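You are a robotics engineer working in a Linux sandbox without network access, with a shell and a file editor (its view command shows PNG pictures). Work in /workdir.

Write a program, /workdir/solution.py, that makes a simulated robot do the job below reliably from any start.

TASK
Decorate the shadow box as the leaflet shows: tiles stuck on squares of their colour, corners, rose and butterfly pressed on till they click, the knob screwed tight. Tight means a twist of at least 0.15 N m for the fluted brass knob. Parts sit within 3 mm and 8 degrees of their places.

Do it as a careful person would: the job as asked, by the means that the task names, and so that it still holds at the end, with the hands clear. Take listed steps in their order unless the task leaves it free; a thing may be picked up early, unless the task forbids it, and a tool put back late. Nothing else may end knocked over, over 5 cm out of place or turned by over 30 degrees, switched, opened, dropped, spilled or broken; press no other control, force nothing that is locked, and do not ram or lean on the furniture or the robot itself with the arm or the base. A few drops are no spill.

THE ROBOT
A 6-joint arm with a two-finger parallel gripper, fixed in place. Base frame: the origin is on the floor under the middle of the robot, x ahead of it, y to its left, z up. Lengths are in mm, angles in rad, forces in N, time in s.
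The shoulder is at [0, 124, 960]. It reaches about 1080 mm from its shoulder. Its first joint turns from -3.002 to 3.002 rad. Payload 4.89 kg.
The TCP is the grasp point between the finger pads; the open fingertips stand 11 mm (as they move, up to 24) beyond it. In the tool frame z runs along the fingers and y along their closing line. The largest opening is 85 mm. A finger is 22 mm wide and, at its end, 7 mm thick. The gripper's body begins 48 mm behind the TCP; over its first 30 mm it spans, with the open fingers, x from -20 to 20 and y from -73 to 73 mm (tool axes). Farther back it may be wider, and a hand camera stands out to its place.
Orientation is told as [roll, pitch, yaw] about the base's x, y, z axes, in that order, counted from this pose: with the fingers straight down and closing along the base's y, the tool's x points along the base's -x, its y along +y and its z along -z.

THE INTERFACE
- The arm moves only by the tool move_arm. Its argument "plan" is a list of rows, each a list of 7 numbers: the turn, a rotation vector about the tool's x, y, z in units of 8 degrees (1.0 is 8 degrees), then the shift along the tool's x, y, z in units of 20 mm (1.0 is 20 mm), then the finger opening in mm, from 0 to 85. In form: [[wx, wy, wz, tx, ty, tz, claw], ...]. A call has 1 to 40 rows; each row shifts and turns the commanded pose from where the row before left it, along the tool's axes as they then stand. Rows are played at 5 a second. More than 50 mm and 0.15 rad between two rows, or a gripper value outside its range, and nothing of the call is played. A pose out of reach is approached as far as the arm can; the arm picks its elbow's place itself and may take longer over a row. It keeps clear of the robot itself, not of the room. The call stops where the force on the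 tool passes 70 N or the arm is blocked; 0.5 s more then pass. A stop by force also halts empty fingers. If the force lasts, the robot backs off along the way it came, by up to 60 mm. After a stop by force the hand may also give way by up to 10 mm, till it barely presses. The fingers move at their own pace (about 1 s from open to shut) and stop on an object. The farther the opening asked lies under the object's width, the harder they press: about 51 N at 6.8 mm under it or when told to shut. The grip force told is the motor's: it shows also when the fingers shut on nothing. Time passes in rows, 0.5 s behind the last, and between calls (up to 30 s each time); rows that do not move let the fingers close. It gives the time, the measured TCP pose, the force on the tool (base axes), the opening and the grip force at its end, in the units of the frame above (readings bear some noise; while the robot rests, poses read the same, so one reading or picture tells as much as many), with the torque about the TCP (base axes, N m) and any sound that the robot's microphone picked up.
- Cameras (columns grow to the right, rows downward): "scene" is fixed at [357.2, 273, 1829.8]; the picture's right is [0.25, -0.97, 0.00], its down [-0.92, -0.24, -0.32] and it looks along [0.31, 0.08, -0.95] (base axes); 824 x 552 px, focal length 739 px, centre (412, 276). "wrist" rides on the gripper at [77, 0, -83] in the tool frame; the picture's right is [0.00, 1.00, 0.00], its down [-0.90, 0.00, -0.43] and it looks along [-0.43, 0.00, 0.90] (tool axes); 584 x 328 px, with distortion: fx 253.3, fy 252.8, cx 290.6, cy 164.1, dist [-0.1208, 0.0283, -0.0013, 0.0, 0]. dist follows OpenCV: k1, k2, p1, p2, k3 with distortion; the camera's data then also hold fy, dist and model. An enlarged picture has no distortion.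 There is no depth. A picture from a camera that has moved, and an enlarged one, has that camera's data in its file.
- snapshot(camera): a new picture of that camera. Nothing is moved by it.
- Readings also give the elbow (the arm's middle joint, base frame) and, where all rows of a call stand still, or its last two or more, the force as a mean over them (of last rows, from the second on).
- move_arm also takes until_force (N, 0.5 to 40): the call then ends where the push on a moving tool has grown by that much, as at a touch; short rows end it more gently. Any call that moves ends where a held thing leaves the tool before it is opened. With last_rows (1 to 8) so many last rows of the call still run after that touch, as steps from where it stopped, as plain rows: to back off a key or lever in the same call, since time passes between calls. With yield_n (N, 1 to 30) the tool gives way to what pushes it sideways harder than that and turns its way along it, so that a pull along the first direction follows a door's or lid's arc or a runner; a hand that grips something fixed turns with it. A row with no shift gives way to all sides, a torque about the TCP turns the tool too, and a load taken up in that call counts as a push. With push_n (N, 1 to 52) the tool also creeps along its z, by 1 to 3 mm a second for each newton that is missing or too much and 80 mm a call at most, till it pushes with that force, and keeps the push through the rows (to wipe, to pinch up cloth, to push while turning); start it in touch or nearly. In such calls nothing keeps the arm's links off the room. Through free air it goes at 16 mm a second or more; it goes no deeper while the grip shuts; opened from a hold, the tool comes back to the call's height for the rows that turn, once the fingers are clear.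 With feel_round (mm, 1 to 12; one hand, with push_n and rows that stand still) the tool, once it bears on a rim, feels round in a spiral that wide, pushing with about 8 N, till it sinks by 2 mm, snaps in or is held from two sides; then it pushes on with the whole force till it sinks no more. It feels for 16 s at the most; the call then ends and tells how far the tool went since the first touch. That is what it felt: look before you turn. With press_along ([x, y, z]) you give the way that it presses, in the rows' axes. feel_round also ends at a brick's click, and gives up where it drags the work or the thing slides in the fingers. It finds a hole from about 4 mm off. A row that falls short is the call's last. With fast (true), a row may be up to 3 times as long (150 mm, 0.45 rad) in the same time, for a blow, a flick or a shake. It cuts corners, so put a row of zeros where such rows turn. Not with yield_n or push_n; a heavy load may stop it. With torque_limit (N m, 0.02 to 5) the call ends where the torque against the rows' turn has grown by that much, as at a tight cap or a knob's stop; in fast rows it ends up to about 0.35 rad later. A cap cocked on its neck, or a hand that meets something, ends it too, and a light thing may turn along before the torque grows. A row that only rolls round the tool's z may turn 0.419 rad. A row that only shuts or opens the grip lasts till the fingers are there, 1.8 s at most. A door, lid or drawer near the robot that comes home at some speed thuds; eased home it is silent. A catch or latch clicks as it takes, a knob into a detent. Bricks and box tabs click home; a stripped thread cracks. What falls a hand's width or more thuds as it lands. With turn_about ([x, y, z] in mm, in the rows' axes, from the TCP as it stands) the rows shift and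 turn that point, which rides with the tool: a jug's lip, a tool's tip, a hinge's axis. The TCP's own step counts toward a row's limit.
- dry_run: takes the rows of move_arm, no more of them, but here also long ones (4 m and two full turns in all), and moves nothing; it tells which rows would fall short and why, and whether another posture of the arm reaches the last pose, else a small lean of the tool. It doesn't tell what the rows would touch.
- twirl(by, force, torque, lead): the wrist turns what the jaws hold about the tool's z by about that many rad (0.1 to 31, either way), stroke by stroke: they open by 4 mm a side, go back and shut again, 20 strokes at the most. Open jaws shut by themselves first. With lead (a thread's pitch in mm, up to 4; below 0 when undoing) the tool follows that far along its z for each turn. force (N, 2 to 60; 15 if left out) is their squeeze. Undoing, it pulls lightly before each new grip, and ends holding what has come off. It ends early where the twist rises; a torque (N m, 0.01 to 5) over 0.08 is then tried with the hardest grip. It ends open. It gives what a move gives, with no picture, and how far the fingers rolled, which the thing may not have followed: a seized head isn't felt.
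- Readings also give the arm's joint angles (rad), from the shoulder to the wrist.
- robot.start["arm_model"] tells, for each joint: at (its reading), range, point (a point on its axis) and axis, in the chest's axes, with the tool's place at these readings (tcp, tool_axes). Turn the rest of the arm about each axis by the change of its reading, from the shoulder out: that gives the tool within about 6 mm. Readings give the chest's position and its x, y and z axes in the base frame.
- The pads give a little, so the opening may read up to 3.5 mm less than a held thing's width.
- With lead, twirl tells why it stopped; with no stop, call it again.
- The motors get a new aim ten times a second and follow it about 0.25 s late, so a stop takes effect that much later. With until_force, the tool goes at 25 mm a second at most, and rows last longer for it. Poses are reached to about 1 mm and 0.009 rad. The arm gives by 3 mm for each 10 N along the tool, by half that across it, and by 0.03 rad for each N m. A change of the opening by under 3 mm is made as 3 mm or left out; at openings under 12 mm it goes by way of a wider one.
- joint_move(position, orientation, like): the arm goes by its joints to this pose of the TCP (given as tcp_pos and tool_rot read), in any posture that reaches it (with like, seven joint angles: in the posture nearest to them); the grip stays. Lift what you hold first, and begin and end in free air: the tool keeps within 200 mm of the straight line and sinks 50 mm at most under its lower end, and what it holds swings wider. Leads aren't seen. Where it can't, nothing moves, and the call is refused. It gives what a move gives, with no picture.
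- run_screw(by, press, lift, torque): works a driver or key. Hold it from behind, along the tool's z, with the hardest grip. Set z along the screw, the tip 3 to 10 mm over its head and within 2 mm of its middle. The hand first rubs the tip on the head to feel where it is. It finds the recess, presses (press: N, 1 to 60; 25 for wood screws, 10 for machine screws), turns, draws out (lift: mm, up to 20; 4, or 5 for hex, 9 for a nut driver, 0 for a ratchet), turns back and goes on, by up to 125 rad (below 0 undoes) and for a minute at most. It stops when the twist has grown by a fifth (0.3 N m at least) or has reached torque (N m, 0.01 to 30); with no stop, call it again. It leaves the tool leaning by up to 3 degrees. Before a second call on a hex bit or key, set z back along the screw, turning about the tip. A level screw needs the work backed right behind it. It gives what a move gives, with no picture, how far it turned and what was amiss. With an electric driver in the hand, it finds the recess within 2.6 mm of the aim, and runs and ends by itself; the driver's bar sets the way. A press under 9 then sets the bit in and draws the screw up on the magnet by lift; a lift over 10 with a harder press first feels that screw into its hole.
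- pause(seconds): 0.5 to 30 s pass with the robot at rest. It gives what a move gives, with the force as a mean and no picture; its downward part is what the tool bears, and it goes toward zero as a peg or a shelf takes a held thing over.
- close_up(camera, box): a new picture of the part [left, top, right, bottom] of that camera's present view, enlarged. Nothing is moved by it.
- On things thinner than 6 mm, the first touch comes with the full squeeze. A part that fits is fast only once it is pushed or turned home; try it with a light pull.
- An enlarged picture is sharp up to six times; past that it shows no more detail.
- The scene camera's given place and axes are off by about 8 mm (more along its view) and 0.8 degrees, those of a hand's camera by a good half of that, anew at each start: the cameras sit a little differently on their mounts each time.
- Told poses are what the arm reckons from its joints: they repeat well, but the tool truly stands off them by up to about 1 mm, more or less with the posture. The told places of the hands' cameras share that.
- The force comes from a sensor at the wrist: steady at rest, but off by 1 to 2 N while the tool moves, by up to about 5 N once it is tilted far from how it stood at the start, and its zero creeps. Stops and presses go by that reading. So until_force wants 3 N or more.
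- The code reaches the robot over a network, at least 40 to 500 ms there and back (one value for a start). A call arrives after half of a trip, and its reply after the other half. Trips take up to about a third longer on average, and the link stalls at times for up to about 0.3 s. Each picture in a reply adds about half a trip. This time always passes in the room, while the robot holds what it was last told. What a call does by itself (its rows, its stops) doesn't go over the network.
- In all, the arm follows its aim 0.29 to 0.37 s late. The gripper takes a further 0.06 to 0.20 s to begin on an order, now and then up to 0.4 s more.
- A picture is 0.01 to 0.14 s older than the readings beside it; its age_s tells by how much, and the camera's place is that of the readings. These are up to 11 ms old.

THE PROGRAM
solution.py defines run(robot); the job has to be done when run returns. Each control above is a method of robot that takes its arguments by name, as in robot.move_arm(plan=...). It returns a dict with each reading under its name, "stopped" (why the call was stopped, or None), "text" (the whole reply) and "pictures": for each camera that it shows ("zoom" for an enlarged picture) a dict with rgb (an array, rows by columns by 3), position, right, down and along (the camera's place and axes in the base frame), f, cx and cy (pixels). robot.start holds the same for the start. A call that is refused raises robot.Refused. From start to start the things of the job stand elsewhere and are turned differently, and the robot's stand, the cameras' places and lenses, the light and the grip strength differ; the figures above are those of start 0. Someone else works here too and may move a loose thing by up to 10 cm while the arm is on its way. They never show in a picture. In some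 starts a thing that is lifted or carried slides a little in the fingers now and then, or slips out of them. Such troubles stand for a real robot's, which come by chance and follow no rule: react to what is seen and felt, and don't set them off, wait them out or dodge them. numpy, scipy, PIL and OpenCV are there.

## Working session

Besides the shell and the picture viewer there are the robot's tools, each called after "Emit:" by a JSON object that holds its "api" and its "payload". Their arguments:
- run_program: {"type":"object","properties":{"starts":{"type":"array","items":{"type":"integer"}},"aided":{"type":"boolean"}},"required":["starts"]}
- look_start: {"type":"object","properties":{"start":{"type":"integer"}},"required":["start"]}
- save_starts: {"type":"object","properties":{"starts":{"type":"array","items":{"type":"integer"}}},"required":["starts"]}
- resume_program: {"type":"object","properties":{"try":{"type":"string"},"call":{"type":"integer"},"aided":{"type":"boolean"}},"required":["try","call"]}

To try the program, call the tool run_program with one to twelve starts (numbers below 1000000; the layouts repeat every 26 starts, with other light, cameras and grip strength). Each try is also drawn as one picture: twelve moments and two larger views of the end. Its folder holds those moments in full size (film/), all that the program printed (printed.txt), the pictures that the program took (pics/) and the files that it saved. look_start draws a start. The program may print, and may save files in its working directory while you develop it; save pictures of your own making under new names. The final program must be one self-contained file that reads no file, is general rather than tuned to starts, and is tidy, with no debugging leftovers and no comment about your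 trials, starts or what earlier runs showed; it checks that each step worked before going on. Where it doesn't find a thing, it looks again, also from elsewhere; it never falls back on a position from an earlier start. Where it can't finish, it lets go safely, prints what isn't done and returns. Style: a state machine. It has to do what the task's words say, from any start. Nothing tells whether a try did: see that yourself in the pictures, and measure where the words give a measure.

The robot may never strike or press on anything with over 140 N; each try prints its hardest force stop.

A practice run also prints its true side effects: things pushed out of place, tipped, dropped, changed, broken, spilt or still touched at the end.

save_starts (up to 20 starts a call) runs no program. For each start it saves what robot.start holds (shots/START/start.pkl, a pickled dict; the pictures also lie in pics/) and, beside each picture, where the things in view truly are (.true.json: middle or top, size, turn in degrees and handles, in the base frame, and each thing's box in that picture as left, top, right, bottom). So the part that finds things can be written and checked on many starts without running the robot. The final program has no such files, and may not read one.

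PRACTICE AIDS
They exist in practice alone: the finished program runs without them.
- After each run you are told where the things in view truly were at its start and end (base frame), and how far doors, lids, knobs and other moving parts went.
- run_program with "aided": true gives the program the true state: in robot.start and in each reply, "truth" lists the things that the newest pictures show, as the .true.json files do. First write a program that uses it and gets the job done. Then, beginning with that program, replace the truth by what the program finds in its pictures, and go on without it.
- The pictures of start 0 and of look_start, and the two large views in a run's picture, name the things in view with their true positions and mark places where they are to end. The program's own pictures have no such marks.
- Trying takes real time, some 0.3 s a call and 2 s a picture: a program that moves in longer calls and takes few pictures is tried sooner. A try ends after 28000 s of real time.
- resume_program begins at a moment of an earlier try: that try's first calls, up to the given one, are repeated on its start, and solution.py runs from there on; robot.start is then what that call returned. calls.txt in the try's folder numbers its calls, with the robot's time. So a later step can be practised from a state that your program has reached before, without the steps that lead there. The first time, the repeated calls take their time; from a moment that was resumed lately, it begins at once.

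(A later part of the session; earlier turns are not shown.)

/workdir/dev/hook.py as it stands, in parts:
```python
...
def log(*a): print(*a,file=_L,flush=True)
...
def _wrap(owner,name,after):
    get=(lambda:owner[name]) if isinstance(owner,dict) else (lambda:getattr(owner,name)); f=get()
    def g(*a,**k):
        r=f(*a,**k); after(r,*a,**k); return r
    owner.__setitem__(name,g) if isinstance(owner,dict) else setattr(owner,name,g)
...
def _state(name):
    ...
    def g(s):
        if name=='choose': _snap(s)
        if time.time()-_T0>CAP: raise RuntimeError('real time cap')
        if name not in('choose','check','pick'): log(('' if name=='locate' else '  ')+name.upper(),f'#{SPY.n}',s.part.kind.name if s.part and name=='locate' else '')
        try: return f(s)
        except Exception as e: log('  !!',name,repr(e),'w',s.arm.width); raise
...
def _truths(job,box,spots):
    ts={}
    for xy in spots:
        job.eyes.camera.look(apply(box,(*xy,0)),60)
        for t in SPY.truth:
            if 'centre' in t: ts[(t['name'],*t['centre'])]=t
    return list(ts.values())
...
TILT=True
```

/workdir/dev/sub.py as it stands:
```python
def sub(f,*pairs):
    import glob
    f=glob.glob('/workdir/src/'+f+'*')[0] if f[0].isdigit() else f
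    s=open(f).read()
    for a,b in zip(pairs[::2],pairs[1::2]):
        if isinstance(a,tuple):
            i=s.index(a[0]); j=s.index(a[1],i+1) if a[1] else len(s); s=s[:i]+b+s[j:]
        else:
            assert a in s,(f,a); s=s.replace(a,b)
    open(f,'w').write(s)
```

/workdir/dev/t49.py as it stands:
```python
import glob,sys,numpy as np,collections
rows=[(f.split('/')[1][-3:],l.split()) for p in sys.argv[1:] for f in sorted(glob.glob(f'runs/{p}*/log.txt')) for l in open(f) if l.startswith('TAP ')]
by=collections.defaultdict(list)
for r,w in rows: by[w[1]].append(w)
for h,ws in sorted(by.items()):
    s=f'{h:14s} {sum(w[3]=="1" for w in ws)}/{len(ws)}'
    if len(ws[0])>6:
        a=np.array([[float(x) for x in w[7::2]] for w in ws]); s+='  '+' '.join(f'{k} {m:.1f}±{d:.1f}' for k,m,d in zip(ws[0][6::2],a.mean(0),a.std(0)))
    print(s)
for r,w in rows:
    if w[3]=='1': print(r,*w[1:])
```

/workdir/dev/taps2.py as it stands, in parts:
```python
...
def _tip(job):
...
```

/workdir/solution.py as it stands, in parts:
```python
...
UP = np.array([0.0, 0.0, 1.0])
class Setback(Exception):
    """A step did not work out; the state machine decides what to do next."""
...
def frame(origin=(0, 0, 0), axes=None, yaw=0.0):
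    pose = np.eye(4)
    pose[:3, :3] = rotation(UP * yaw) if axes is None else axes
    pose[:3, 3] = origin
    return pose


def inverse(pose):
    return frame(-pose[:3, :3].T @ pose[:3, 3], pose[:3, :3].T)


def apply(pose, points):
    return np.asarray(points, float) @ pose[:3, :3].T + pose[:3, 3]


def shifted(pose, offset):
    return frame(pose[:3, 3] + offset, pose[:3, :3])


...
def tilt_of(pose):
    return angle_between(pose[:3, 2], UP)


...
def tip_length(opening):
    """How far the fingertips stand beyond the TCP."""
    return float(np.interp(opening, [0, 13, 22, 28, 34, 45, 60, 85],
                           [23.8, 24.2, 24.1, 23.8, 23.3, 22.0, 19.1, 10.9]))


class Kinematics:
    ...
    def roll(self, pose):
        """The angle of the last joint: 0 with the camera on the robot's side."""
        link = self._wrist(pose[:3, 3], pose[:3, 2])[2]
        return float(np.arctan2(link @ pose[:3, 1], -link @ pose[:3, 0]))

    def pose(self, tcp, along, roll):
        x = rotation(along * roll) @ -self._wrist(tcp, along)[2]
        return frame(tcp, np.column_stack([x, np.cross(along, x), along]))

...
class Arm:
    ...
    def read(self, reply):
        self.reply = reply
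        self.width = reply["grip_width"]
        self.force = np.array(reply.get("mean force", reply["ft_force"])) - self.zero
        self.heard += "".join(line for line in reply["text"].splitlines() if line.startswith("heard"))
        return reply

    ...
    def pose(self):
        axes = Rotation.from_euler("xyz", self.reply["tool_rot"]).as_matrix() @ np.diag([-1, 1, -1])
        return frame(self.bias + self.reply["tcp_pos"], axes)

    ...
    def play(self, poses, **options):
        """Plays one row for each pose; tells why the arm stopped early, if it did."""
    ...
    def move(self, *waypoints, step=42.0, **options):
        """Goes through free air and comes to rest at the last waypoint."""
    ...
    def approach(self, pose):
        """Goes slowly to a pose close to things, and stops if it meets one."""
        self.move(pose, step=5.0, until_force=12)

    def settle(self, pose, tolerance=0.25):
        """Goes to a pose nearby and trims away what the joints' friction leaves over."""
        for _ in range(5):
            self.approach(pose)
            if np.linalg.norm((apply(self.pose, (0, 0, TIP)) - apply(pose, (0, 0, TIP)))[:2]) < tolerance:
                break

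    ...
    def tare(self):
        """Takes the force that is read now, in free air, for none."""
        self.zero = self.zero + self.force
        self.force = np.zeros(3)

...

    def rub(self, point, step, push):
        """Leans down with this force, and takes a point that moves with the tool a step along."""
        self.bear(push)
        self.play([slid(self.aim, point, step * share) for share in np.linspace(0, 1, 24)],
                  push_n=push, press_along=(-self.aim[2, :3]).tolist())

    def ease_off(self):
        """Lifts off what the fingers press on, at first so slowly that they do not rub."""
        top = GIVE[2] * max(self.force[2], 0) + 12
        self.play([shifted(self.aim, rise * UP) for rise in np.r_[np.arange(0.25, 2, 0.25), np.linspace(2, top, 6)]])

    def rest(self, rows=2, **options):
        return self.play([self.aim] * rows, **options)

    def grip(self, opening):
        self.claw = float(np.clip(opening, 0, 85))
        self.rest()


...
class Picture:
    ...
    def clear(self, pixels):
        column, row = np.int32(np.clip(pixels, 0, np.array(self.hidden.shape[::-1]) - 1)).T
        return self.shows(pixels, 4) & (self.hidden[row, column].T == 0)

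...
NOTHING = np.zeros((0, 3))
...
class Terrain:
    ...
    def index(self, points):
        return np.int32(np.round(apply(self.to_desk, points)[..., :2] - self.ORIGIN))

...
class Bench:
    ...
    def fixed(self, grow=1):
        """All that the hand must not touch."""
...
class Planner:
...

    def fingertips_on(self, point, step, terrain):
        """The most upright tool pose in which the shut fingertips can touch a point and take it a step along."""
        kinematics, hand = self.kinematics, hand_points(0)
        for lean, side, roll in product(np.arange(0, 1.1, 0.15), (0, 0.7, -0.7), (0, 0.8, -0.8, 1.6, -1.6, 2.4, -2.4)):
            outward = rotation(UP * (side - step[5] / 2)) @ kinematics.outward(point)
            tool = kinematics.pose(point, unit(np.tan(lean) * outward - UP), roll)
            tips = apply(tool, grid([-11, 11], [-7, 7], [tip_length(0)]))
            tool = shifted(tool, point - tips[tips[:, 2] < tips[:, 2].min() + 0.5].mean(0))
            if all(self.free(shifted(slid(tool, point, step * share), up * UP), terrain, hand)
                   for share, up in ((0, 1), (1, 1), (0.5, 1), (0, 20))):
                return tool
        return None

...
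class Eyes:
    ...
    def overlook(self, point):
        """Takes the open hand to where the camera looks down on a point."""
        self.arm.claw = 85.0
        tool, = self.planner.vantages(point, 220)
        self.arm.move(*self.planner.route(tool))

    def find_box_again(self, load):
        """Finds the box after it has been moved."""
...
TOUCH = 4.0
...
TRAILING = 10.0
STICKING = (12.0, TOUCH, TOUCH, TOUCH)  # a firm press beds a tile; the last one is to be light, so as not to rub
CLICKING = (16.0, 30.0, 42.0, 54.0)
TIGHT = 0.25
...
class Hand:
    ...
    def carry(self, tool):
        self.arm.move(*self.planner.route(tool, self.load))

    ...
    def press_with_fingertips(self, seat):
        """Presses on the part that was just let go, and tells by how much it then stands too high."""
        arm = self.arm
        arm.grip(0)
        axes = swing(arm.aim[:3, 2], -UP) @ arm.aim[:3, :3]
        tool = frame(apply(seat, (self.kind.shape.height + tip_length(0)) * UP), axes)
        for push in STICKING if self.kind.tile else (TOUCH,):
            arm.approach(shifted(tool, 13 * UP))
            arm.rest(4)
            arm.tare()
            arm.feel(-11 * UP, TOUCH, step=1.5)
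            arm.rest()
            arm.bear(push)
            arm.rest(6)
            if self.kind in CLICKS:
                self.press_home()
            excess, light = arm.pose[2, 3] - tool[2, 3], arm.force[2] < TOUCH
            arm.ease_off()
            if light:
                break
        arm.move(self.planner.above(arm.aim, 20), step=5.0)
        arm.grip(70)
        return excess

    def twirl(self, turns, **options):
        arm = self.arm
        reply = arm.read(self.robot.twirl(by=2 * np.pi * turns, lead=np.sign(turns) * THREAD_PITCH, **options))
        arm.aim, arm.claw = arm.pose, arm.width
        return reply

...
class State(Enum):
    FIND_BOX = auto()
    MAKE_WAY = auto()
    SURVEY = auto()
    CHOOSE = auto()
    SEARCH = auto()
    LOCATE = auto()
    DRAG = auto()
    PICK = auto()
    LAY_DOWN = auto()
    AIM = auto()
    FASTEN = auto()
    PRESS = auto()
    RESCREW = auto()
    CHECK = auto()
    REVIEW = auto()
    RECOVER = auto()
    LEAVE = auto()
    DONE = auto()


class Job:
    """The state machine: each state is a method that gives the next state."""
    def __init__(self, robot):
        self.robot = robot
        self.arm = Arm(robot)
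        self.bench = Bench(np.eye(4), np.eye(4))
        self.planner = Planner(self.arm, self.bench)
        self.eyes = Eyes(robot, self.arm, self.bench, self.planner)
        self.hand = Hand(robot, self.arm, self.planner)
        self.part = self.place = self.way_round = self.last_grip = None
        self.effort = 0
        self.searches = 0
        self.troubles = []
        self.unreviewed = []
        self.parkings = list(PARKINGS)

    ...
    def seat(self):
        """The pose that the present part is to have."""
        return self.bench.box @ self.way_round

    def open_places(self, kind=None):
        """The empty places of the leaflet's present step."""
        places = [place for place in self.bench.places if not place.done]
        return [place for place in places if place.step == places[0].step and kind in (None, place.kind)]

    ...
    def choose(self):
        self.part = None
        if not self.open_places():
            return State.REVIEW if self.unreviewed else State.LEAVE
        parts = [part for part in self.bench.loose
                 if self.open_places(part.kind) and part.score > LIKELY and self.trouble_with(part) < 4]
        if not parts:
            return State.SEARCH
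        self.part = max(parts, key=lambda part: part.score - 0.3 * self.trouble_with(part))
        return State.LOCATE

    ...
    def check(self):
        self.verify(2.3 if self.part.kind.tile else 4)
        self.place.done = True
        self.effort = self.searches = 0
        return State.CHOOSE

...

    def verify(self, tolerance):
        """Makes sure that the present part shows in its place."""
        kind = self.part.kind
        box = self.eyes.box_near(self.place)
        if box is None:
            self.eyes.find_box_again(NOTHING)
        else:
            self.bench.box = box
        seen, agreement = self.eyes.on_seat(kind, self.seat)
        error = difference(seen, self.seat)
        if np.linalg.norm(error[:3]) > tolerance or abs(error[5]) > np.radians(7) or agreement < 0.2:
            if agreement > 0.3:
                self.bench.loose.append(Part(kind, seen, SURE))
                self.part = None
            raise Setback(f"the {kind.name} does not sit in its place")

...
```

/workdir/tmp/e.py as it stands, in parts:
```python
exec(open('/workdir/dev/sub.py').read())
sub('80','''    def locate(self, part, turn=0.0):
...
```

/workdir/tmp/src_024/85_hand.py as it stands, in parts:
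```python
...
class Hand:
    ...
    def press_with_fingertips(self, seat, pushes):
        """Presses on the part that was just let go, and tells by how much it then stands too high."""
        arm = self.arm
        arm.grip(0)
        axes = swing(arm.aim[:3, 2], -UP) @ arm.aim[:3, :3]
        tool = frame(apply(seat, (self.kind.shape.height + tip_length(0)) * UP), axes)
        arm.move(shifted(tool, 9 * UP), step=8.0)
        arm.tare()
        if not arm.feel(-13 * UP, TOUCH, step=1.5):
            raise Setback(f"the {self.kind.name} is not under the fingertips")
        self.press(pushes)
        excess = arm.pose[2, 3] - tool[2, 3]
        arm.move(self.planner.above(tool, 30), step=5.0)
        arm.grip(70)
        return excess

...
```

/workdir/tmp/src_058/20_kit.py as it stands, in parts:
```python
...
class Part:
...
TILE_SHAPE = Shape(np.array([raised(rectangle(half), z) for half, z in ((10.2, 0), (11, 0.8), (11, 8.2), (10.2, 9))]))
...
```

```bash
cd /workdir && python - <<'E'
exec(open('dev/sub.py').read())
sub('85',
"STICKING = (12.0, TOUCH, TOUCH, TOUCH)  # a firm press beds a tile; the last one is to be light, so as not to rub\n",
"STICKING = (12.0, TOUCH)\nDABBING = (1.0, 2.0)  # enough for the glue to take, too little to rub it loose\n",
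"""            excess, light = arm.pose[2, 3] - tool[2, 3], arm.force[2] < TOUCH
            arm.ease_off()
            if light:
                break
""","""            excess = arm.pose[2, 3] - tool[2, 3]
            arm.ease_off()
""",
"    def twirl(self,",
'''    def dab(self, tool):
        """Touches a tile that lies a little under this pose, anew till a touch turns out light."""
        arm = self.arm
        arm.grip(0)
        self.carry(shifted(tool, 15 * UP))
        start = tool
        for attempt in range(8):
            arm.approach(start)
            arm.rest(4)
            arm.tare()
            arm.creep_down(DABBING[0])
            light = arm.force[2] < DABBING[1]
            start = shifted(tool, (arm.pose[2, 3] - tool[2, 3] + 1.4 + 0.15 * attempt) * UP)
            arm.play([shifted(arm.aim, 8 * UP)] * 3)
            if light:
                break
        arm.move(shifted(tool, 15 * UP))

    def twirl(self,''')
sub('30',
"    def rub(self,",
'''    def creep_down(self, push):
        """Sinks by the smallest steps till it rests on something with this force."""
        for _ in range(36):
            self.play([shifted(self.aim, -0.25 * UP)] * 3)
            if self.force[2] > push:
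                self.rest(4)
            if self.force[2] > push:
                return
        raise Setback("nothing bears the hand")

    def rub(self,''')
sub('75',
"def fingertips_on(self, point, step, terrain):","def fingertips_on(self, point, step, terrain, least_lean=0.0):",
"        for lean, side, roll in product(np.arange(0, 1.1, 0.15), (0, 0.7, -0.7), (0, 0.8, -0.8, 1.6, -1.6, 2.4, -2.4)):\n",
"        leans = np.arange(least_lean, 1.1, 0.15)\n        for lean, side, roll in product(leans, (0, 0.7, -0.7), (0, 0.8, -0.8, 1.6, -1.6, 2.4, -2.4)):\n")
sub('90',
"    CHECK = auto()\n","    CHECK = auto()\n    DAB = auto()\n",
"        self.unreviewed = []\n","        self.undabbed = []\n        self.unreviewed = []\n",
"""        self.part = None
        if not self.open_places():
""","""        self.part = None
        if self.undabbed and not any(place.kind.tile for place in self.open_places()):
            return State.DAB
        if not self.open_places():
""",
("        self.effort = self.searches = 0\n","    def verify("),
'''        if self.part.kind.tile:
            self.undabbed.append(self.place)
        self.effort = self.searches = 0
        return State.CHOOSE

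    def dab(self):
        """Lifting off a firm press may rub the glue loose, so each tile gets a last, light touch in its middle."""
        self.look_over(self.undabbed.pop())
        over_tile = apply(self.seat, (TILE_SHAPE.height + 2.5) * UP)
        tool = self.planner.fingertips_on(over_tile, np.zeros(6), self.bench.fixed(), least_lean=0.2)
        if tool is None:
            raise Setback("the fingertips cannot get at the tile")
        self.hand.dab(tool)
        return State.CHOOSE

    def review(self):
        """Tiles are only glued on, so each is looked at again after all the pressing and turning."""
        self.look_over(self.unreviewed.pop())
        return State.CHOOSE

    def look_over(self, place):
        """Goes back to a finished place; it counts as open again unless its part still shows there."""
        self.place, self.way_round = place, place.seat
        self.eyes.overlook(self.seat[:3, 3])
        self.part, place.done = Part(place.kind, self.seat), False
        self.verify(3.2)
        self.part, place.done, self.effort = None, True, 0

''')
E
cat > dev/taps3.py <<'E'

CAP=4500; TILT=False
_survey=Job.survey
def _s(j):
    r=_survey(j); b=j.bench
    b.places=b.places[:10]; j.unreviewed=[]
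    return r
Job.survey=_s
_save=lambda j:None
_F=[]
_wrap(Arm,'creep_down',lambda r,s,f:_F.append(s.force[2]))
def _d(r,s,tool): log('   dab',np.array(_F),'lean %.0f roll %.1f'%(180-np.degrees(tilt_of(tool)),s.arm.kinematics.roll(tool)),'#%d'%SPY.n); _LAST[:]=[_F[-1],len(_F)]; _F.clear()
_LAST=[0,0]
_wrap(Hand,'dab',_d)
def _read(job):
    arm=job.arm; b=job.bench; arm.claw=85; job.eyes.find_box_again(NOTHING); ts={}
    SPY.close_up(camera='wrist',box=[0,0,584,328])
    ts=[t for t in SPY.truth if 'centre' in t]+_truths(job,b.box,[(-103,0),(0,-103)]); tb=[t for t in ts if 'gessoed' in t['name']][0]; box=frame((*tb['centre'][:2],tb['foot_top_z'][0]+36),yaw=np.radians(tb['yaw']))
    return {p:min((apply(inverse(box@p.seat),np.array(t['centre'],float))-(0,0,4.5) for t in ts),key=np.linalg.norm) for p in b.places}
def _loosen(job,p,off):
    arm=job.arm; b=job.bench; K=arm.kinematics; ax=np.eye(3)[0 if p.seat[0,3]<-90 else 1]; d=ax*(-1 if off@ax>0 else 1); w=b.box[:3,:3]@d
    tip=apply(b.box@p.seat,off*(1,1,0)-d*(11+7.5+3)+3*UP)
    tool=min((frame(tip+tip_length(0)*UP,np.column_stack([np.cross(s*w,-UP),s*w,-UP])) for s in (1,-1)),key=lambda t:abs(K.roll(t)))
    job.hand.carry(shifted(tool,20*UP)); arm.settle(tool,0.5); arm.rest(4); arm.tare(); fs=[]
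    for k in range(16):
        arm.play([shifted(arm.aim,0.4*w)]*3); fs.append(-arm.force@w)
        if max(fs)>1.2 and fs[-1]<0.5*max(fs) or fs[-1]>8: break
    arm.play([shifted(arm.aim,-3*w)]*3); arm.move(shifted(arm.aim,20*UP))
    return max(fs)
def _score(job):
    b=job.bench; arm=job.arm; alive=[p for p in b.places if p.done]; notes={p:('placed','') for p in alive}; rng=np.random.default_rng(int(abs(b.box[0,3])*1000)); d0=_read(job)
    while len(alive)>=3:
        for k in range(3):
            if _tip(job): break
            log('SLIPPED'); _read(job)
        d=_read(job); moved={p:np.linalg.norm(d[p]-d0[p]) for p in alive}
        for p in alive: log('TAP',notes[p][0],b.places.index(p),int(moved[p]>3.5),'d %.0f'%moved[p],notes[p][1])
        alive=[p for p in alive if moved[p]<=3.5 and np.linalg.norm(d[p])<4]
        if time.time()-_T0>CAP-700: break
        arm.grip(0); peak={p:_loosen(job,p,d[p]) for p in alive}
        for p in alive:
            if rng.random()<0.07: notes[p]=('control','peak %.1f'%peak[p]); continue
            job.undabbed=[p]; job.verify=lambda t:None; _LAST[:]=[0,0]
            try: job.dab()
            except Setback as e: log('  !! dab',e)
            notes[p]=('redab','peak %.1f F %.1f n %d'%(peak[p],*_LAST))
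        d0=_read(job)
E
sed -n '/^def _tip/,/^HOWS/p' dev/taps2.py | grep -v '^HOWS' >> dev/taps3.py
sed -i 's/^    try: return f(s)/&/' dev/hook.py
cat src/*.py dev/hook.py dev/taps3.py > solution.py && python -m py_compile solution.py && echo ok; grep -n 'class Place' -A8 src/20_kit.py
```

```text
ok
90:class Place:
91-    """Where on the box a part belongs, and at which step of the leaflet."""
92-
93-    step: int
94-    kind: Kind
95-    seat: np.ndarray
96-    entry: float = 0.0      # how high over its seat the part meets its pin or the stud
97-    pin: tuple = (0, 0, 0)  # where a brass pin stands, seen from the seat
98-    done: bool = False
```

Emit:
{"api": "run_program", "payload": {"starts": [325,328,329,330,331,332,333,334,338,339], "aided": true}}

```text
start 325: the program ran to its end; ended at 5010 s after 3437 calls; force stops 0; side effects: sb tile1 on the floor; sb tile2 on the floor; sb tile5 on the floor; picture: runs/063_start325/film.png
truly, at the start (base frame, mm): gessoed shadow box middle [657.0, -82.0, 758.0], turned -2.0 degrees; teal pearl tile middle [720.0, -288.0, 743.0], turned -116.0 degrees; pink pearl tile middle [661.0, -323.0, 743.0], turned 152.0 degrees; teal pearl tile middle [822.0, -485.0, 740.0], turned -61.0 degrees; pink pearl tile middle [599.0, -444.0, 743.0], turned 5.0 degrees; teal pearl tile middle [808.0, -397.0, 743.0], turned 59.0 degrees; pink pearl tile middle [836.0, -353.0, 740.0], turned -71.0 degrees; teal pearl tile middle [792.0, -312.0, 743.0], turned -154.0 degrees; pink pearl tile middle [538.0, -413.0, 738.0], turned 170.0 degrees; teal pearl tile middle [716.0, -403.0, 743.0], turned 53.0 degrees; pink pearl tile middle [604.0, -383.0, 743.0], turned -30.0 degrees; filigree corner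 middle [552.0, 271.0, 746.0], turned -2.0 degrees; filigree corner middle [728.0, 324.0, 736.0], turned 96.0 degrees; filigree corner middle [627.0, 245.0, 744.0], turned 161.0 degrees; filigree corner middle [542.0, 146.0, 742.0], turned 26.0 degrees; brass keyhole trim middle [758.0, 130.0, 742.0], turned 40.0 degrees
truly, at the end (base frame, mm): gessoed shadow box middle [655.0, -81.0, 758.0], turned -3.0 degrees; teal pearl tile middle [680.0, -185.0, 770.0], turned -93.0 degrees; pink pearl tile middle [234.0, 198.0, 4.0], turned -154.0 degrees; pink pearl tile middle [594.0, -263.0, 734.0], turned 96.0 degrees; teal pearl tile middle [551.0, -75.0, 770.0], turned -3.0 degrees; pink pearl tile middle [289.0, 141.0, 11.0], turned -61.0 degrees; teal pearl tile middle [549.0, -135.0, 770.0], turned 87.0 degrees; pink pearl tile middle [651.0, -184.0, 770.0], turned 177.0 degrees; teal pearl tile middle [621.0, -180.0, 770.0], turned 87.0 degrees; pink pearl tile middle [590.0, -180.0, 770.0], turned -3.0 degrees; filigree corner middle [552.0, 271.0, 746.0], turned -2.0 degrees; filigree corner middle [728.0, 324.0, 736.0], turned 96.0 degrees; filigree corner middle [627.0, 245.0, 744.0], turned 161.0 degrees; filigree corner middle [542.0, 146.0, 742.0], turned 26.0 degrees; brass keyhole trim middle [758.0, 130.0, 742.0], turned 40.0 degrees; fluted brass knob middle [635.0, 140.0, 754.0], turned 147.0 degrees
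The box is decorated.

start 328: the program ran to its end; ended at 4756 s after 3309 calls; force stops 0; side effects: none; picture: runs/063_start328/film.png
truly, at the start (base frame, mm): gessoed shadow box middle [562.0, 362.0, 758.0], turned -86.0 degrees; teal pearl tile middle [507.0, 173.0, 742.0], turned 57.0 degrees; pink pearl tile middle [624.0, 185.0, 734.0], turned 102.0 degrees; teal pearl tile middle [684.0, 74.0, 743.0], turned -40.0 degrees; pink pearl tile middle [706.0, -25.0, 743.0], turned 87.0 degrees; teal pearl tile middle [737.0, 26.0, 740.0], turned 100.0 degrees; pink pearl tile middle [490.0, 54.0, 743.0], turned -95.0 degrees; teal pearl tile middle [443.0, 56.0, 740.0], turned -152.0 degrees; pink pearl tile middle [441.0, 139.0, 739.0], turned 54.0 degrees; teal pearl tile middle [637.0, -39.0, 739.0], turned 150.0 degrees; pink pearl tile middle [564.0, -46.0, 734.0], turned 61.0 degrees; filigree corner middle [428.0, 739.0, 737.0], turned 87.0 degrees; filigree corner middle [469.0, 664.0, 744.0], turned -141.0 degrees; filigree corner middle [623.0, 782.0, 736.0], turned 59.0 degrees; filigree corner middle [643.0, 557.0, 744.0], turned -97.0 degrees; brass keyhole trim middle [799.0, 672.0, 734.0], turned 43.0 degrees
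truly, at the end (base frame, mm): gessoed shadow box middle [562.0, 363.0, 758.0], turned -86.0 degrees; teal pearl tile middle [614.0, 470.0, 770.0], turned 4.0 degrees; pink pearl tile middle [464.0, 297.0, 770.0], turned -176.0 degrees; teal pearl tile middle [456.0, 387.0, 770.0], turned 94.0 degrees; pink pearl tile middle [457.0, 356.0, 770.0], turned 94.0 degrees; teal pearl tile middle [460.0, 326.0, 770.0], turned -176.0 degrees; pink pearl tile middle [525.0, 464.0, 770.0], turned -86.0 degrees; teal pearl tile middle [494.0, 463.0, 770.0], turned -176.0 degrees; pink pearl tile middle [453.0, 416.0, 770.0], turned 94.0 degrees; pink pearl tile middle [584.0, 470.0, 770.0], turned 4.0 degrees; filigree corner middle [428.0, 739.0, 737.0], turned 87.0 degrees; filigree corner middle [469.0, 664.0, 744.0], turned -141.0 degrees; filigree corner middle [623.0, 782.0, 736.0], turned 59.0 degrees; brass keyhole trim middle [799.0, 672.0, 734.0], turned 43.0 degrees; resin rose middle [442.0, 555.0, 744.0], turned 171.0 degrees; copper butterfly middle [510.0, 784.0, 736.0], turned 47.0 degrees
CHECK: the teal tile does not sit in its place
PICK: the teal tile is not where it was
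The box is decorated.

start 329: the program ran to its end; ended at 4588 s after 3111 calls; force stops 0; side effects: none; picture: runs/063_start329/film.png
truly, at the start (base frame, mm): gessoed shadow box middle [545.0, -325.0, 758.0], turned -136.0 degrees; teal pearl tile middle [480.0, -502.0, 734.0], turned -54.0 degrees; pink pearl tile middle [262.0, -440.0, 741.0], turned -76.0 degrees; teal pearl tile middle [425.0, -620.0, 743.0], turned 151.0 degrees; pink pearl tile middle [335.0, -604.0, 743.0], turned 148.0 degrees; teal pearl tile middle [275.0, -566.0, 743.0], turned 139.0 degrees; pink pearl tile middle [287.0, -482.0, 743.0], turned 171.0 degrees; teal pearl tile middle [409.0, -480.0, 743.0], turned -112.0 degrees; pink pearl tile middle [362.0, -450.0, 743.0], turned 152.0 degrees; teal pearl tile middle [223.0, -503.0, 743.0], turned 180.0 degrees; pink pearl tile middle [419.0, -675.0, 743.0], turned 14.0 degrees; filigree corner middle [696.0, -22.0, 744.0], turned 122.0 degrees; filigree corner middle [807.0, 2.0, 736.0], turned -155.0 degrees; filigree corner middle [889.0, -76.0, 736.0], turned 139.0 degrees; filigree corner middle [749.0, -90.0, 744.0], turned -14.0 degrees; brass keyhole trim middle [855.0, -258.0, 741.0], turned 144.0 degrees
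truly, at the end (base frame, mm): gessoed shadow box middle [547.0, -322.0, 758.0], turned -135.0 degrees; teal pearl tile middle [663.0, -292.0, 770.0], turned 45.0 degrees; pink pearl tile middle [431.0, -289.0, 770.0], turned -135.0 degrees; teal pearl tile middle [613.0, -155.0, 741.0], turned 141.0 degrees; pink pearl tile middle [642.0, -271.0, 770.0], turned 135.0 degrees; teal pearl tile middle [660.0, -202.0, 741.0], turned 131.0 degrees; pink pearl tile middle [476.0, -249.0, 770.0], turned 135.0 degrees; teal pearl tile middle [496.0, -227.0, 770.0], turned -45.0 degrees; pink pearl tile middle [517.0, -205.0, 770.0], turned -135.0 degrees; teal pearl tile middle [454.0, -270.0, 770.0], turned -135.0 degrees; pink pearl tile middle [600.0, -228.0, 770.0], turned 45.0 degrees; filigree corner middle [696.0, -22.0, 744.0], turned 122.0 degrees; filigree corner middle [807.0, 2.0, 736.0], turned -155.0 degrees; filigree corner middle [889.0, -76.0, 736.0], turned 139.0 degrees; filigree corner middle [749.0, -90.0, 744.0], turned -14.0 degrees; brass keyhole trim middle [855.0, -258.0, 741.0], turned 144.0 degrees
The box is decorated.

start 330: the program ran to its end; ended at 4246 s after 2979 calls; force stops 0; side effects: none; picture: runs/063_start330/film.png
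truly, at the start (base frame, mm): gessoed shadow box middle [564.0, 405.0, 758.0], turned -89.0 degrees; teal pearl tile middle [437.0, 90.0, 738.0], turned -173.0 degrees; pink pearl tile middle [438.0, 206.0, 739.0], turned 30.0 degrees; teal pearl tile middle [653.0, 73.0, 743.0], turned -140.0 degrees; pink pearl tile middle [717.0, 104.0, 743.0], turned -65.0 degrees; teal pearl tile middle [627.0, 14.0, 740.0], turned -55.0 degrees; pink pearl tile middle [668.0, 141.0, 743.0], turned -50.0 degrees; teal pearl tile middle [614.0, 224.0, 741.0], turned 169.0 degrees; pink pearl tile middle [577.0, 164.0, 743.0], turned 55.0 degrees; teal pearl tile middle [490.0, 82.0, 743.0], turned 173.0 degrees; pink pearl tile middle [532.0, 124.0, 743.0], turned -81.0 degrees; filigree corner middle [444.0, 662.0, 744.0], turned 88.0 degrees; filigree corner middle [631.0, 648.0, 744.0], turned 129.0 degrees; filigree corner middle [488.0, 816.0, 736.0], turned -156.0 degrees; filigree corner middle [574.0, 766.0, 744.0], turned -98.0 degrees; brass keyhole trim middle [745.0, 682.0, 740.0], turned -5.0 degrees
truly, at the end (base frame, mm): gessoed shadow box middle [565.0, 407.0, 758.0], turned -89.0 degrees; teal pearl tile middle [502.0, 507.0, 771.0], turned -179.0 degrees; pink pearl tile middle [461.0, 404.0, 771.0], turned 91.0 degrees; teal pearl tile middle [623.0, 506.0, 771.0], turned -89.0 degrees; pink pearl tile middle [462.0, 345.0, 770.0], turned 1.0 degrees; teal pearl tile middle [562.0, 510.0, 770.0], turned 1.0 degrees; pink pearl tile middle [460.0, 465.0, 771.0], turned 1.0 degrees; teal pearl tile middle [461.0, 435.0, 771.0], turned 91.0 degrees; pink pearl tile middle [591.0, 575.0, 740.0], turned -90.0 degrees; teal pearl tile middle [462.0,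 375.0, 770.0], turned -179.0 degrees; pink pearl tile middle [533.0, 509.0, 770.0], turned -89.0 degrees; filigree corner middle [444.0, 662.0, 744.0], turned 88.0 degrees; filigree corner middle [631.0, 648.0, 744.0], turned 129.0 degrees; filigree corner middle [488.0, 816.0, 736.0], turned -156.0 degrees; filigree corner middle [574.0, 766.0, 744.0], turned -98.0 degrees; brass keyhole trim middle [745.0, 682.0, 740.0], turned -5.0 degrees
CHECK: the teal tile does not sit in its place
The box is decorated.

start 331: the program ran to its end; ended at 4427 s after 2891 calls; force stops 0; side effects: sb tile7 on the floor; picture: runs/063_start331/film.png
truly, at the start (base frame, mm): gessoed shadow box middle [515.0, 382.0, 758.0], turned -9.0 degrees; teal pearl tile middle [641.0, 195.0, 743.0], turned -86.0 degrees; pink pearl tile middle [384.0, 158.0, 734.0], turned 178.0 degrees; teal pearl tile middle [665.0, 58.0, 743.0], turned -101.0 degrees; pink pearl tile middle [424.0, 105.0, 743.0], turned 142.0 degrees; teal pearl tile middle [700.0, 140.0, 734.0], turned 124.0 degrees; pink pearl tile middle [538.0, 137.0, 743.0], turned -168.0 degrees; teal pearl tile middle [549.0, 200.0, 743.0], turned -60.0 degrees; pink pearl tile middle [467.0, 208.0, 743.0], turned 9.0 degrees; teal pearl tile middle [647.0, 127.0, 743.0], turned -27.0 degrees; pink pearl tile middle [548.0, 37.0, 743.0], turned 101.0 degrees; filigree corner middle [419.0, 718.0, 744.0], turned 60.0 degrees; filigree corner middle [395.0, 615.0, 744.0], turned 169.0 degrees; filigree corner middle [572.0, 738.0, 744.0], turned -40.0 degrees; filigree corner middle [487.0, 834.0, 736.0], turned 50.0 degrees; brass keyhole trim middle [645.0, 680.0, 742.0], turned -90.0 degrees
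truly, at the end (base frame, mm): gessoed shadow box middle [511.0, 382.0, 758.0], turned -9.0 degrees; teal pearl tile middle [465.0, 283.0, 770.0], turned -99.0 degrees; pink pearl tile middle [413.0, 428.0, 770.0], turned -99.0 degrees; teal pearl tile middle [408.0, 399.0, 771.0], turned -9.0 degrees; pink pearl tile middle [546.0, 272.0, 770.0], turned 171.0 degrees; teal pearl tile middle [417.0, 457.0, 770.0], turned 171.0 degrees; pink pearl tile middle [494.0, 280.0, 770.0], turned 171.0 degrees; teal pearl tile middle [524.0, 275.0, 770.0], turned -99.0 degrees; teal pearl tile middle [400.0, 340.0, 770.0], turned -9.0 degrees; pink pearl tile middle [435.0, 289.0, 770.0], turned 81.0 degrees; filigree corner middle [419.0, 718.0, 744.0], turned 60.0 degrees; filigree corner middle [395.0, 615.0, 744.0], turned 169.0 degrees; filigree corner middle [572.0, 738.0, 744.0], turned -40.0 degrees; filigree corner middle [487.0, 834.0, 736.0], turned 50.0 degrees; brass keyhole trim middle [645.0, 680.0, 742.0], turned -90.0 degrees; fluted brass knob middle [520.0, 608.0, 754.0], turned 90.0 degrees
The box is decorated.

start 332: the program ran to its end; ended at 4557 s after 2809 calls; force stops 0; side effects: none; picture: runs/063_start332/film.png
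truly, at the start (base frame, mm): gessoed shadow box middle [558.0, 392.0, 758.0], turned -91.0 degrees; teal pearl tile middle [506.0, 215.0, 743.0], turned -175.0 degrees; pink pearl tile middle [573.0, 215.0, 743.0], turned 64.0 degrees; teal pearl tile middle [641.0, 114.0, 743.0], turned 156.0 degrees; pink pearl tile middle [710.0, 135.0, 743.0], turned -37.0 degrees; teal pearl tile middle [467.0, 67.0, 743.0], turned -95.0 degrees; pink pearl tile middle [594.0, 40.0, 743.0], turned -161.0 degrees; teal pearl tile middle [482.0, 173.0, 743.0], turned -1.0 degrees; pink pearl tile middle [618.0, 219.0, 743.0], turned -62.0 degrees; teal pearl tile middle [590.0, 87.0, 743.0], turned -90.0 degrees; pink pearl tile middle [514.0, 3.0, 734.0], turned 170.0 degrees; filigree corner middle [461.0, 671.0, 744.0], turned -38.0 degrees; filigree corner middle [463.0, 830.0, 736.0], turned 66.0 degrees; filigree corner middle [545.0, 835.0, 736.0], turned 75.0 degrees; filigree corner middle [543.0, 663.0, 744.0], turned 180.0 degrees; brass keyhole trim middle [740.0, 726.0, 740.0], turned 117.0 degrees
truly, at the end (base frame, mm): gessoed shadow box middle [558.0, 395.0, 758.0], turned -91.0 degrees; teal pearl tile middle [500.0, 499.0, 770.0], turned 179.0 degrees; pink pearl tile middle [456.0, 396.0, 770.0], turned 90.0 degrees; teal pearl tile middle [560.0, 498.0, 770.0], turned 179.0 degrees; pink pearl tile middle [591.0, 565.0, 734.0], turned -1.0 degrees; teal pearl tile middle [456.0, 426.0, 770.0], turned -1.0 degrees; pink pearl tile middle [530.0, 497.0, 770.0], turned 179.0 degrees; teal pearl tile middle [455.0, 367.0, 770.0], turned 89.0 degrees; pink pearl tile middle [453.0, 336.0, 771.0], turned -90.0 degrees; teal pearl tile middle [619.0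, 498.0, 770.0], turned -91.0 degrees; pink pearl tile middle [456.0, 456.0, 770.0], turned -91.0 degrees; filigree corner middle [461.0, 671.0, 744.0], turned -38.0 degrees; filigree corner middle [463.0, 830.0, 736.0], turned 66.0 degrees; filigree corner middle [545.0, 835.0, 736.0], turned 75.0 degrees; filigree corner middle [543.0, 663.0, 744.0], turned 180.0 degrees; brass keyhole trim middle [740.0, 726.0, 740.0], turned 117.0 degrees
The box is decorated.

start 333: the program ran to its end; ended at 4421 s after 2893 calls; force stops 0; side effects: none; picture: runs/063_start333/film.png
truly, at the start (base frame, mm): gessoed shadow box middle [619.0, 154.0, 758.0], turned -85.0 degrees; teal pearl tile middle [491.0, -198.0, 739.0], turned 170.0 degrees; pink pearl tile middle [611.0, -50.0, 743.0], turned -80.0 degrees; teal pearl tile middle [556.0, -199.0, 743.0], turned -68.0 degrees; pink pearl tile middle [735.0, -108.0, 743.0], turned -98.0 degrees; teal pearl tile middle [788.0, -167.0, 740.0], turned -59.0 degrees; pink pearl tile middle [746.0, -228.0, 743.0], turned 39.0 degrees; teal pearl tile middle [492.0, -85.0, 740.0], turned -56.0 degrees; pink pearl tile middle [680.0, -22.0, 739.0], turned -92.0 degrees; teal pearl tile middle [625.0, -238.0, 740.0], turned 139.0 degrees; pink pearl tile middle [549.0, -249.0, 734.0], turned -16.0 degrees; filigree corner middle [480.0, 447.0, 740.0], turned 106.0 degrees; filigree corner middle [582.0, 578.0, 736.0], turned 145.0 degrees; filigree corner middle [675.0, 528.0, 745.0], turned -138.0 degrees; filigree corner middle [589.0, 416.0, 744.0], turned -57.0 degrees; brass keyhole trim middle [847.0, 479.0, 734.0], turned 14.0 degrees
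truly, at the end (base frame, mm): gessoed shadow box middle [617.0, 156.0, 758.0], turned -85.0 degrees; teal pearl tile middle [516.0, 124.0, 770.0], turned 95.0 degrees; pink pearl tile middle [622.0, 333.0, 742.0], turned 70.0 degrees; teal pearl tile middle [511.0, 185.0, 770.0], turned 5.0 degrees; pink pearl tile middle [578.0, 261.0, 770.0], turned -85.0 degrees; teal pearl tile middle [608.0, 259.0, 770.0], turned -84.0 degrees; pink pearl tile middle [513.0, 146.0, 770.0], turned 5.0 degrees; teal pearl tile middle [654.0, 321.0, 739.0], turned 90.0 degrees; pink pearl tile middle [509.0, 206.0, 770.0], turned 95.0 degrees; teal pearl tile middle [549.0, 251.0, 770.0], turned -175.0 degrees; pink pearl tile middle [516.0, 86.0, 770.0], turned 95.0 degrees; filigree corner middle [480.0, 447.0, 740.0], turned 106.0 degrees; filigree corner middle [582.0, 578.0, 736.0], turned 145.0 degrees; filigree corner middle [675.0, 528.0, 745.0], turned -138.0 degrees; filigree corner middle [589.0, 416.0, 744.0], turned -57.0 degrees; brass keyhole trim middle [847.0, 479.0, 734.0], turned 14.0 degrees
The box is decorated.

start 334: the program ran to its end; ended at 4821 s after 3133 calls; force stops 0; side effects: none; picture: runs/063_start334/film.png
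truly, at the start (base frame, mm): gessoed shadow box middle [513.0, 438.0, 758.0], turned -88.0 degrees; teal pearl tile middle [472.0, 262.0, 743.0], turned -27.0 degrees; pink pearl tile middle [407.0, 233.0, 743.0], turned -2.0 degrees; teal pearl tile middle [642.0, 142.0, 743.0], turned 3.0 degrees; pink pearl tile middle [510.0, 79.0, 743.0], turned 162.0 degrees; teal pearl tile middle [672.0, 192.0, 743.0], turned 91.0 degrees; pink pearl tile middle [642.0, 83.0, 743.0], turned 86.0 degrees; teal pearl tile middle [447.0, 220.0, 743.0], turned 26.0 degrees; pink pearl tile middle [389.0, 168.0, 734.0], turned -90.0 degrees; teal pearl tile middle [627.0, 186.0, 743.0], turned -20.0 degrees; pink pearl tile middle [593.0, 59.0, 739.0], turned 14.0 degrees; filigree corner middle [435.0, 785.0, 744.0], turned -90.0 degrees; filigree corner middle [498.0, 667.0, 744.0], turned 48.0 degrees; filigree corner middle [440.0, 878.0, 736.0], turned -77.0 degrees; filigree corner middle [530.0, 764.0, 744.0], turned 119.0 degrees; brass keyhole trim middle [672.0, 779.0, 742.0], turned 104.0 degrees
truly, at the end (base frame, mm): gessoed shadow box middle [513.0, 440.0, 758.0], turned -87.0 degrees; teal pearl tile middle [568.0, 546.0, 770.0], turned 2.0 degrees; pink pearl tile middle [408.0, 375.0, 770.0], turned 3.0 degrees; teal pearl tile middle [448.0, 539.0, 770.0], turned 3.0 degrees; pink pearl tile middle [411.0, 435.0, 770.0], turned -177.0 degrees; teal pearl tile middle [508.0, 543.0, 770.0], turned 93.0 degrees; pink pearl tile middle [537.0, 544.0, 771.0], turned 93.0 degrees; teal pearl tile middle [415.0, 406.0, 770.0], turned 93.0 degrees; pink pearl tile middle [479.0, 537.0, 770.0], turned -87.0 degrees; teal pearl tile middle [409.0, 466.0,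 770.0], turned 93.0 degrees; pink pearl tile middle [407.0, 495.0, 771.0], turned 93.0 degrees; filigree corner middle [435.0, 785.0, 744.0], turned -90.0 degrees; filigree corner middle [498.0, 667.0, 744.0], turned 48.0 degrees; filigree corner middle [440.0, 878.0, 736.0], turned -77.0 degrees; brass keyhole trim middle [672.0, 779.0, 742.0], turned 104.0 degrees; fluted brass knob middle [417.0, 668.0, 754.0], turned 21.0 degrees
The box is decorated.

start 338: the program ran to its end; ended at 3953 s after 2658 calls; force stops 0; side effects: none; picture: runs/063_start338/film.png
truly, at the start (base frame, mm): gessoed shadow box middle [673.0, 339.0, 758.0], turned -92.0 degrees; teal pearl tile middle [536.0, 57.0, 734.0], turned -75.0 degrees; pink pearl tile middle [779.0, 154.0, 743.0], turned 111.0 degrees; teal pearl tile middle [611.0, 66.0, 743.0], turned 127.0 degrees; pink pearl tile middle [810.0, -17.0, 743.0], turned -69.0 degrees; teal pearl tile middle [790.0, 66.0, 743.0], turned -69.0 degrees; pink pearl tile middle [614.0, 10.0, 743.0], turned 95.0 degrees; teal pearl tile middle [679.0, 167.0, 743.0], turned 75.0 degrees; pink pearl tile middle [788.0, 110.0, 743.0], turned 36.0 degrees; teal pearl tile middle [674.0, 81.0, 743.0], turned 56.0 degrees; pink pearl tile middle [768.0, -45.0, 738.0], turned 151.0 degrees; filigree corner middle [615.0, 559.0, 744.0], turned -60.0 degrees; filigree corner middle [606.0, 664.0, 744.0], turned 151.0 degrees; filigree corner middle [741.0, 772.0, 736.0], turned -137.0 degrees; filigree corner middle [559.0, 753.0, 737.0], turned 26.0 degrees; brass keyhole trim middle [795.0, 630.0, 742.0], turned -90.0 degrees
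truly, at the end (base frame, mm): 
The box is decorated.

start 339: the program ran to its end; ended at 4918 s after 3181 calls; force stops 0; side effects: none; picture: runs/063_start339/film.png
truly, at the start (base frame, mm): gessoed shadow box middle [610.0, -34.0, 758.0], turned 98.0 degrees; teal pearl tile middle [558.0, -219.0, 740.0], turned -31.0 degrees; pink pearl tile middle [517.0, -233.0, 743.0], turned 95.0 degrees; teal pearl tile middle [824.0, -291.0, 734.0], turned -175.0 degrees; pink pearl tile middle [745.0, -425.0, 742.0], turned -80.0 degrees; teal pearl tile middle [746.0, -319.0, 743.0], turned -105.0 degrees; pink pearl tile middle [549.0, -296.0, 743.0], turned -85.0 degrees; teal pearl tile middle [668.0, -244.0, 743.0], turned -173.0 degrees; pink pearl tile middle [496.0, -343.0, 740.0], turned 115.0 degrees; teal pearl tile middle [653.0, -405.0, 743.0], turned 71.0 degrees; pink pearl tile middle [728.0, -376.0, 743.0], turned 142.0 degrees; filigree corner middle [540.0, 290.0, 744.0], turned -90.0 degrees; filigree corner middle [687.0, 254.0, 744.0], turned 72.0 degrees; filigree corner middle [511.0, 368.0, 736.0], turned 113.0 degrees; filigree corner middle [608.0, 251.0, 744.0], turned 128.0 degrees; brass keyhole trim middle [769.0, 246.0, 742.0], turned 81.0 degrees
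truly, at the end (base frame, mm): gessoed shadow box middle [610.0, -35.0, 758.0], turned 98.0 degrees; teal pearl tile middle [566.0, -144.0, 770.0], turned 98.0 degrees; pink pearl tile middle [720.0, -80.0, 770.0], turned 98.0 degrees; teal pearl tile middle [715.0, -48.0, 770.0], turned 9.0 degrees; pink pearl tile middle [654.0, -132.0, 770.0], turned 9.0 degrees; teal pearl tile middle [684.0, -128.0, 770.0], turned -82.0 degrees; pink pearl tile middle [702.0, 39.0, 770.0], turned -82.0 degrees; teal pearl tile middle [707.0, 10.0, 770.0], turned -172.0 degrees; pink pearl tile middle [711.0, -21.0, 770.0], turned 8.0 degrees; teal pearl tile middle [626.0, -136.0, 770.0], turned 98.0 degrees; pink pearl tile middle [596.0, -142.0, 770.0], turned -172.0 degrees; filigree corner middle [540.0, 290.0, 744.0], turned -90.0 degrees; filigree corner middle [687.0, 254.0, 744.0], turned 72.0 degrees; filigree corner middle [511.0, 368.0, 736.0], turned 113.0 degrees; filigree corner middle [608.0, 251.0, 744.0], turned 128.0 degrees; fluted brass knob middle [632.0, 179.0, 754.0], turned -70.0 degrees
The box is decorated.
```

```bash
cd /workdir && python dev/t49.py 063; grep -h '^TAP control' runs/063*/log.txt | awk '{printf "%s/%s ",$4,$8}'; echo; grep -h '!!\|Traceback\|SLIPPED' runs/063*/log.txt | sort | uniq -c; grep -h '^real' runs/063*/log.txt | cut -c1-40; grep -h ' dab ' runs/063_start329/log.txt | head -12
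```

```text
control        10/14  peak 2.9±1.7
placed         4/100
redab          0/112  peak 3.1±2.0 F 1.7±0.5 n 3.4±2.6
325 placed 4 1 d 30
325 placed 9 1 d 13
325 control 3 1 d 29 peak 1.9
325 control 1 1 d 31 peak 0.6
329 control 0 1 d 31 peak 1.7
329 control 2 1 d 30 peak 2.7
330 control 3 1 d 31 peak 2.7
331 placed 9 1 d 8
332 control 3 1 d 29 peak 0.5
333 control 8 1 d 8 peak 0.3
333 control 4 1 d 32 peak 2.5
333 control 3 1 d 30 peak 4.8
333 control 6 1 d 7 peak 6.3
338 placed 5 1 d 30
0/4.8 1/1.9 1/0.6 0/3.7 1/1.7 1/2.7 0/3.5 1/2.7 1/0.5 1/0.3 1/2.5 1/4.8 1/6.3 0/4.3 
      2   !! check Setback('the teal tile does not sit in its place') w 70.5
      1   !! pick Setback('the teal tile is not where it was') w 30.8
      3 SLIPPED
      5 Traceback (most recent call last):
real 2086.503269433975 {'snapshot': 0.94
real 2836.242688179016 {'snapshot': 0.94
real 2009.4101531505585 {'snapshot': 0.7
real 2074.410011291504 {'snapshot': 0.63
real 1966.67737698555 {'snapshot': 0.676
real 1895.6223669052124 {'snapshot': 0.7
real 1637.5229668617249 {'snapshot': 0.8
real 2144.811930179596 {'snapshot': 0.72
real 2035.5711476802826 {'snapshot': 0.8
real 1969.9987983703613 {'snapshot': 0.6
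   dab [2.67 2.06 1.36] lean 11 roll 0.0 #598
   dab [1.42] lean 11 roll 0.0 #622
   dab [2.89 2.08 1.15] lean 11 roll 0.0 #688
   dab [1.84] lean 11 roll 0.0 #713
   dab [1.59] lean 11 roll 0.0 #737
   dab [2.52 2.64 3.05 2.4  1.24] lean 11 roll 0.0 #850
   dab [2.59 2.04 2.42 2.46 2.15 2.39 1.7 ] lean 11 roll 0.0 #1018
   dab [1.47] lean 11 roll 0.0 #1045
   dab [2.44 2.16 2.78 1.06] lean 11 roll 0.0 #1136
   dab [2.5  2.68 2.26 2.81 2.25 2.59 2.22 2.84] lean 11 roll 0.0 #1327
   dab [1.98] lean 11 roll 0.0 #1567
   dab [2.7  2.32 3.05 2.3  2.43 2.39 1.1 ] lean 11 roll 0.0 #1733
```

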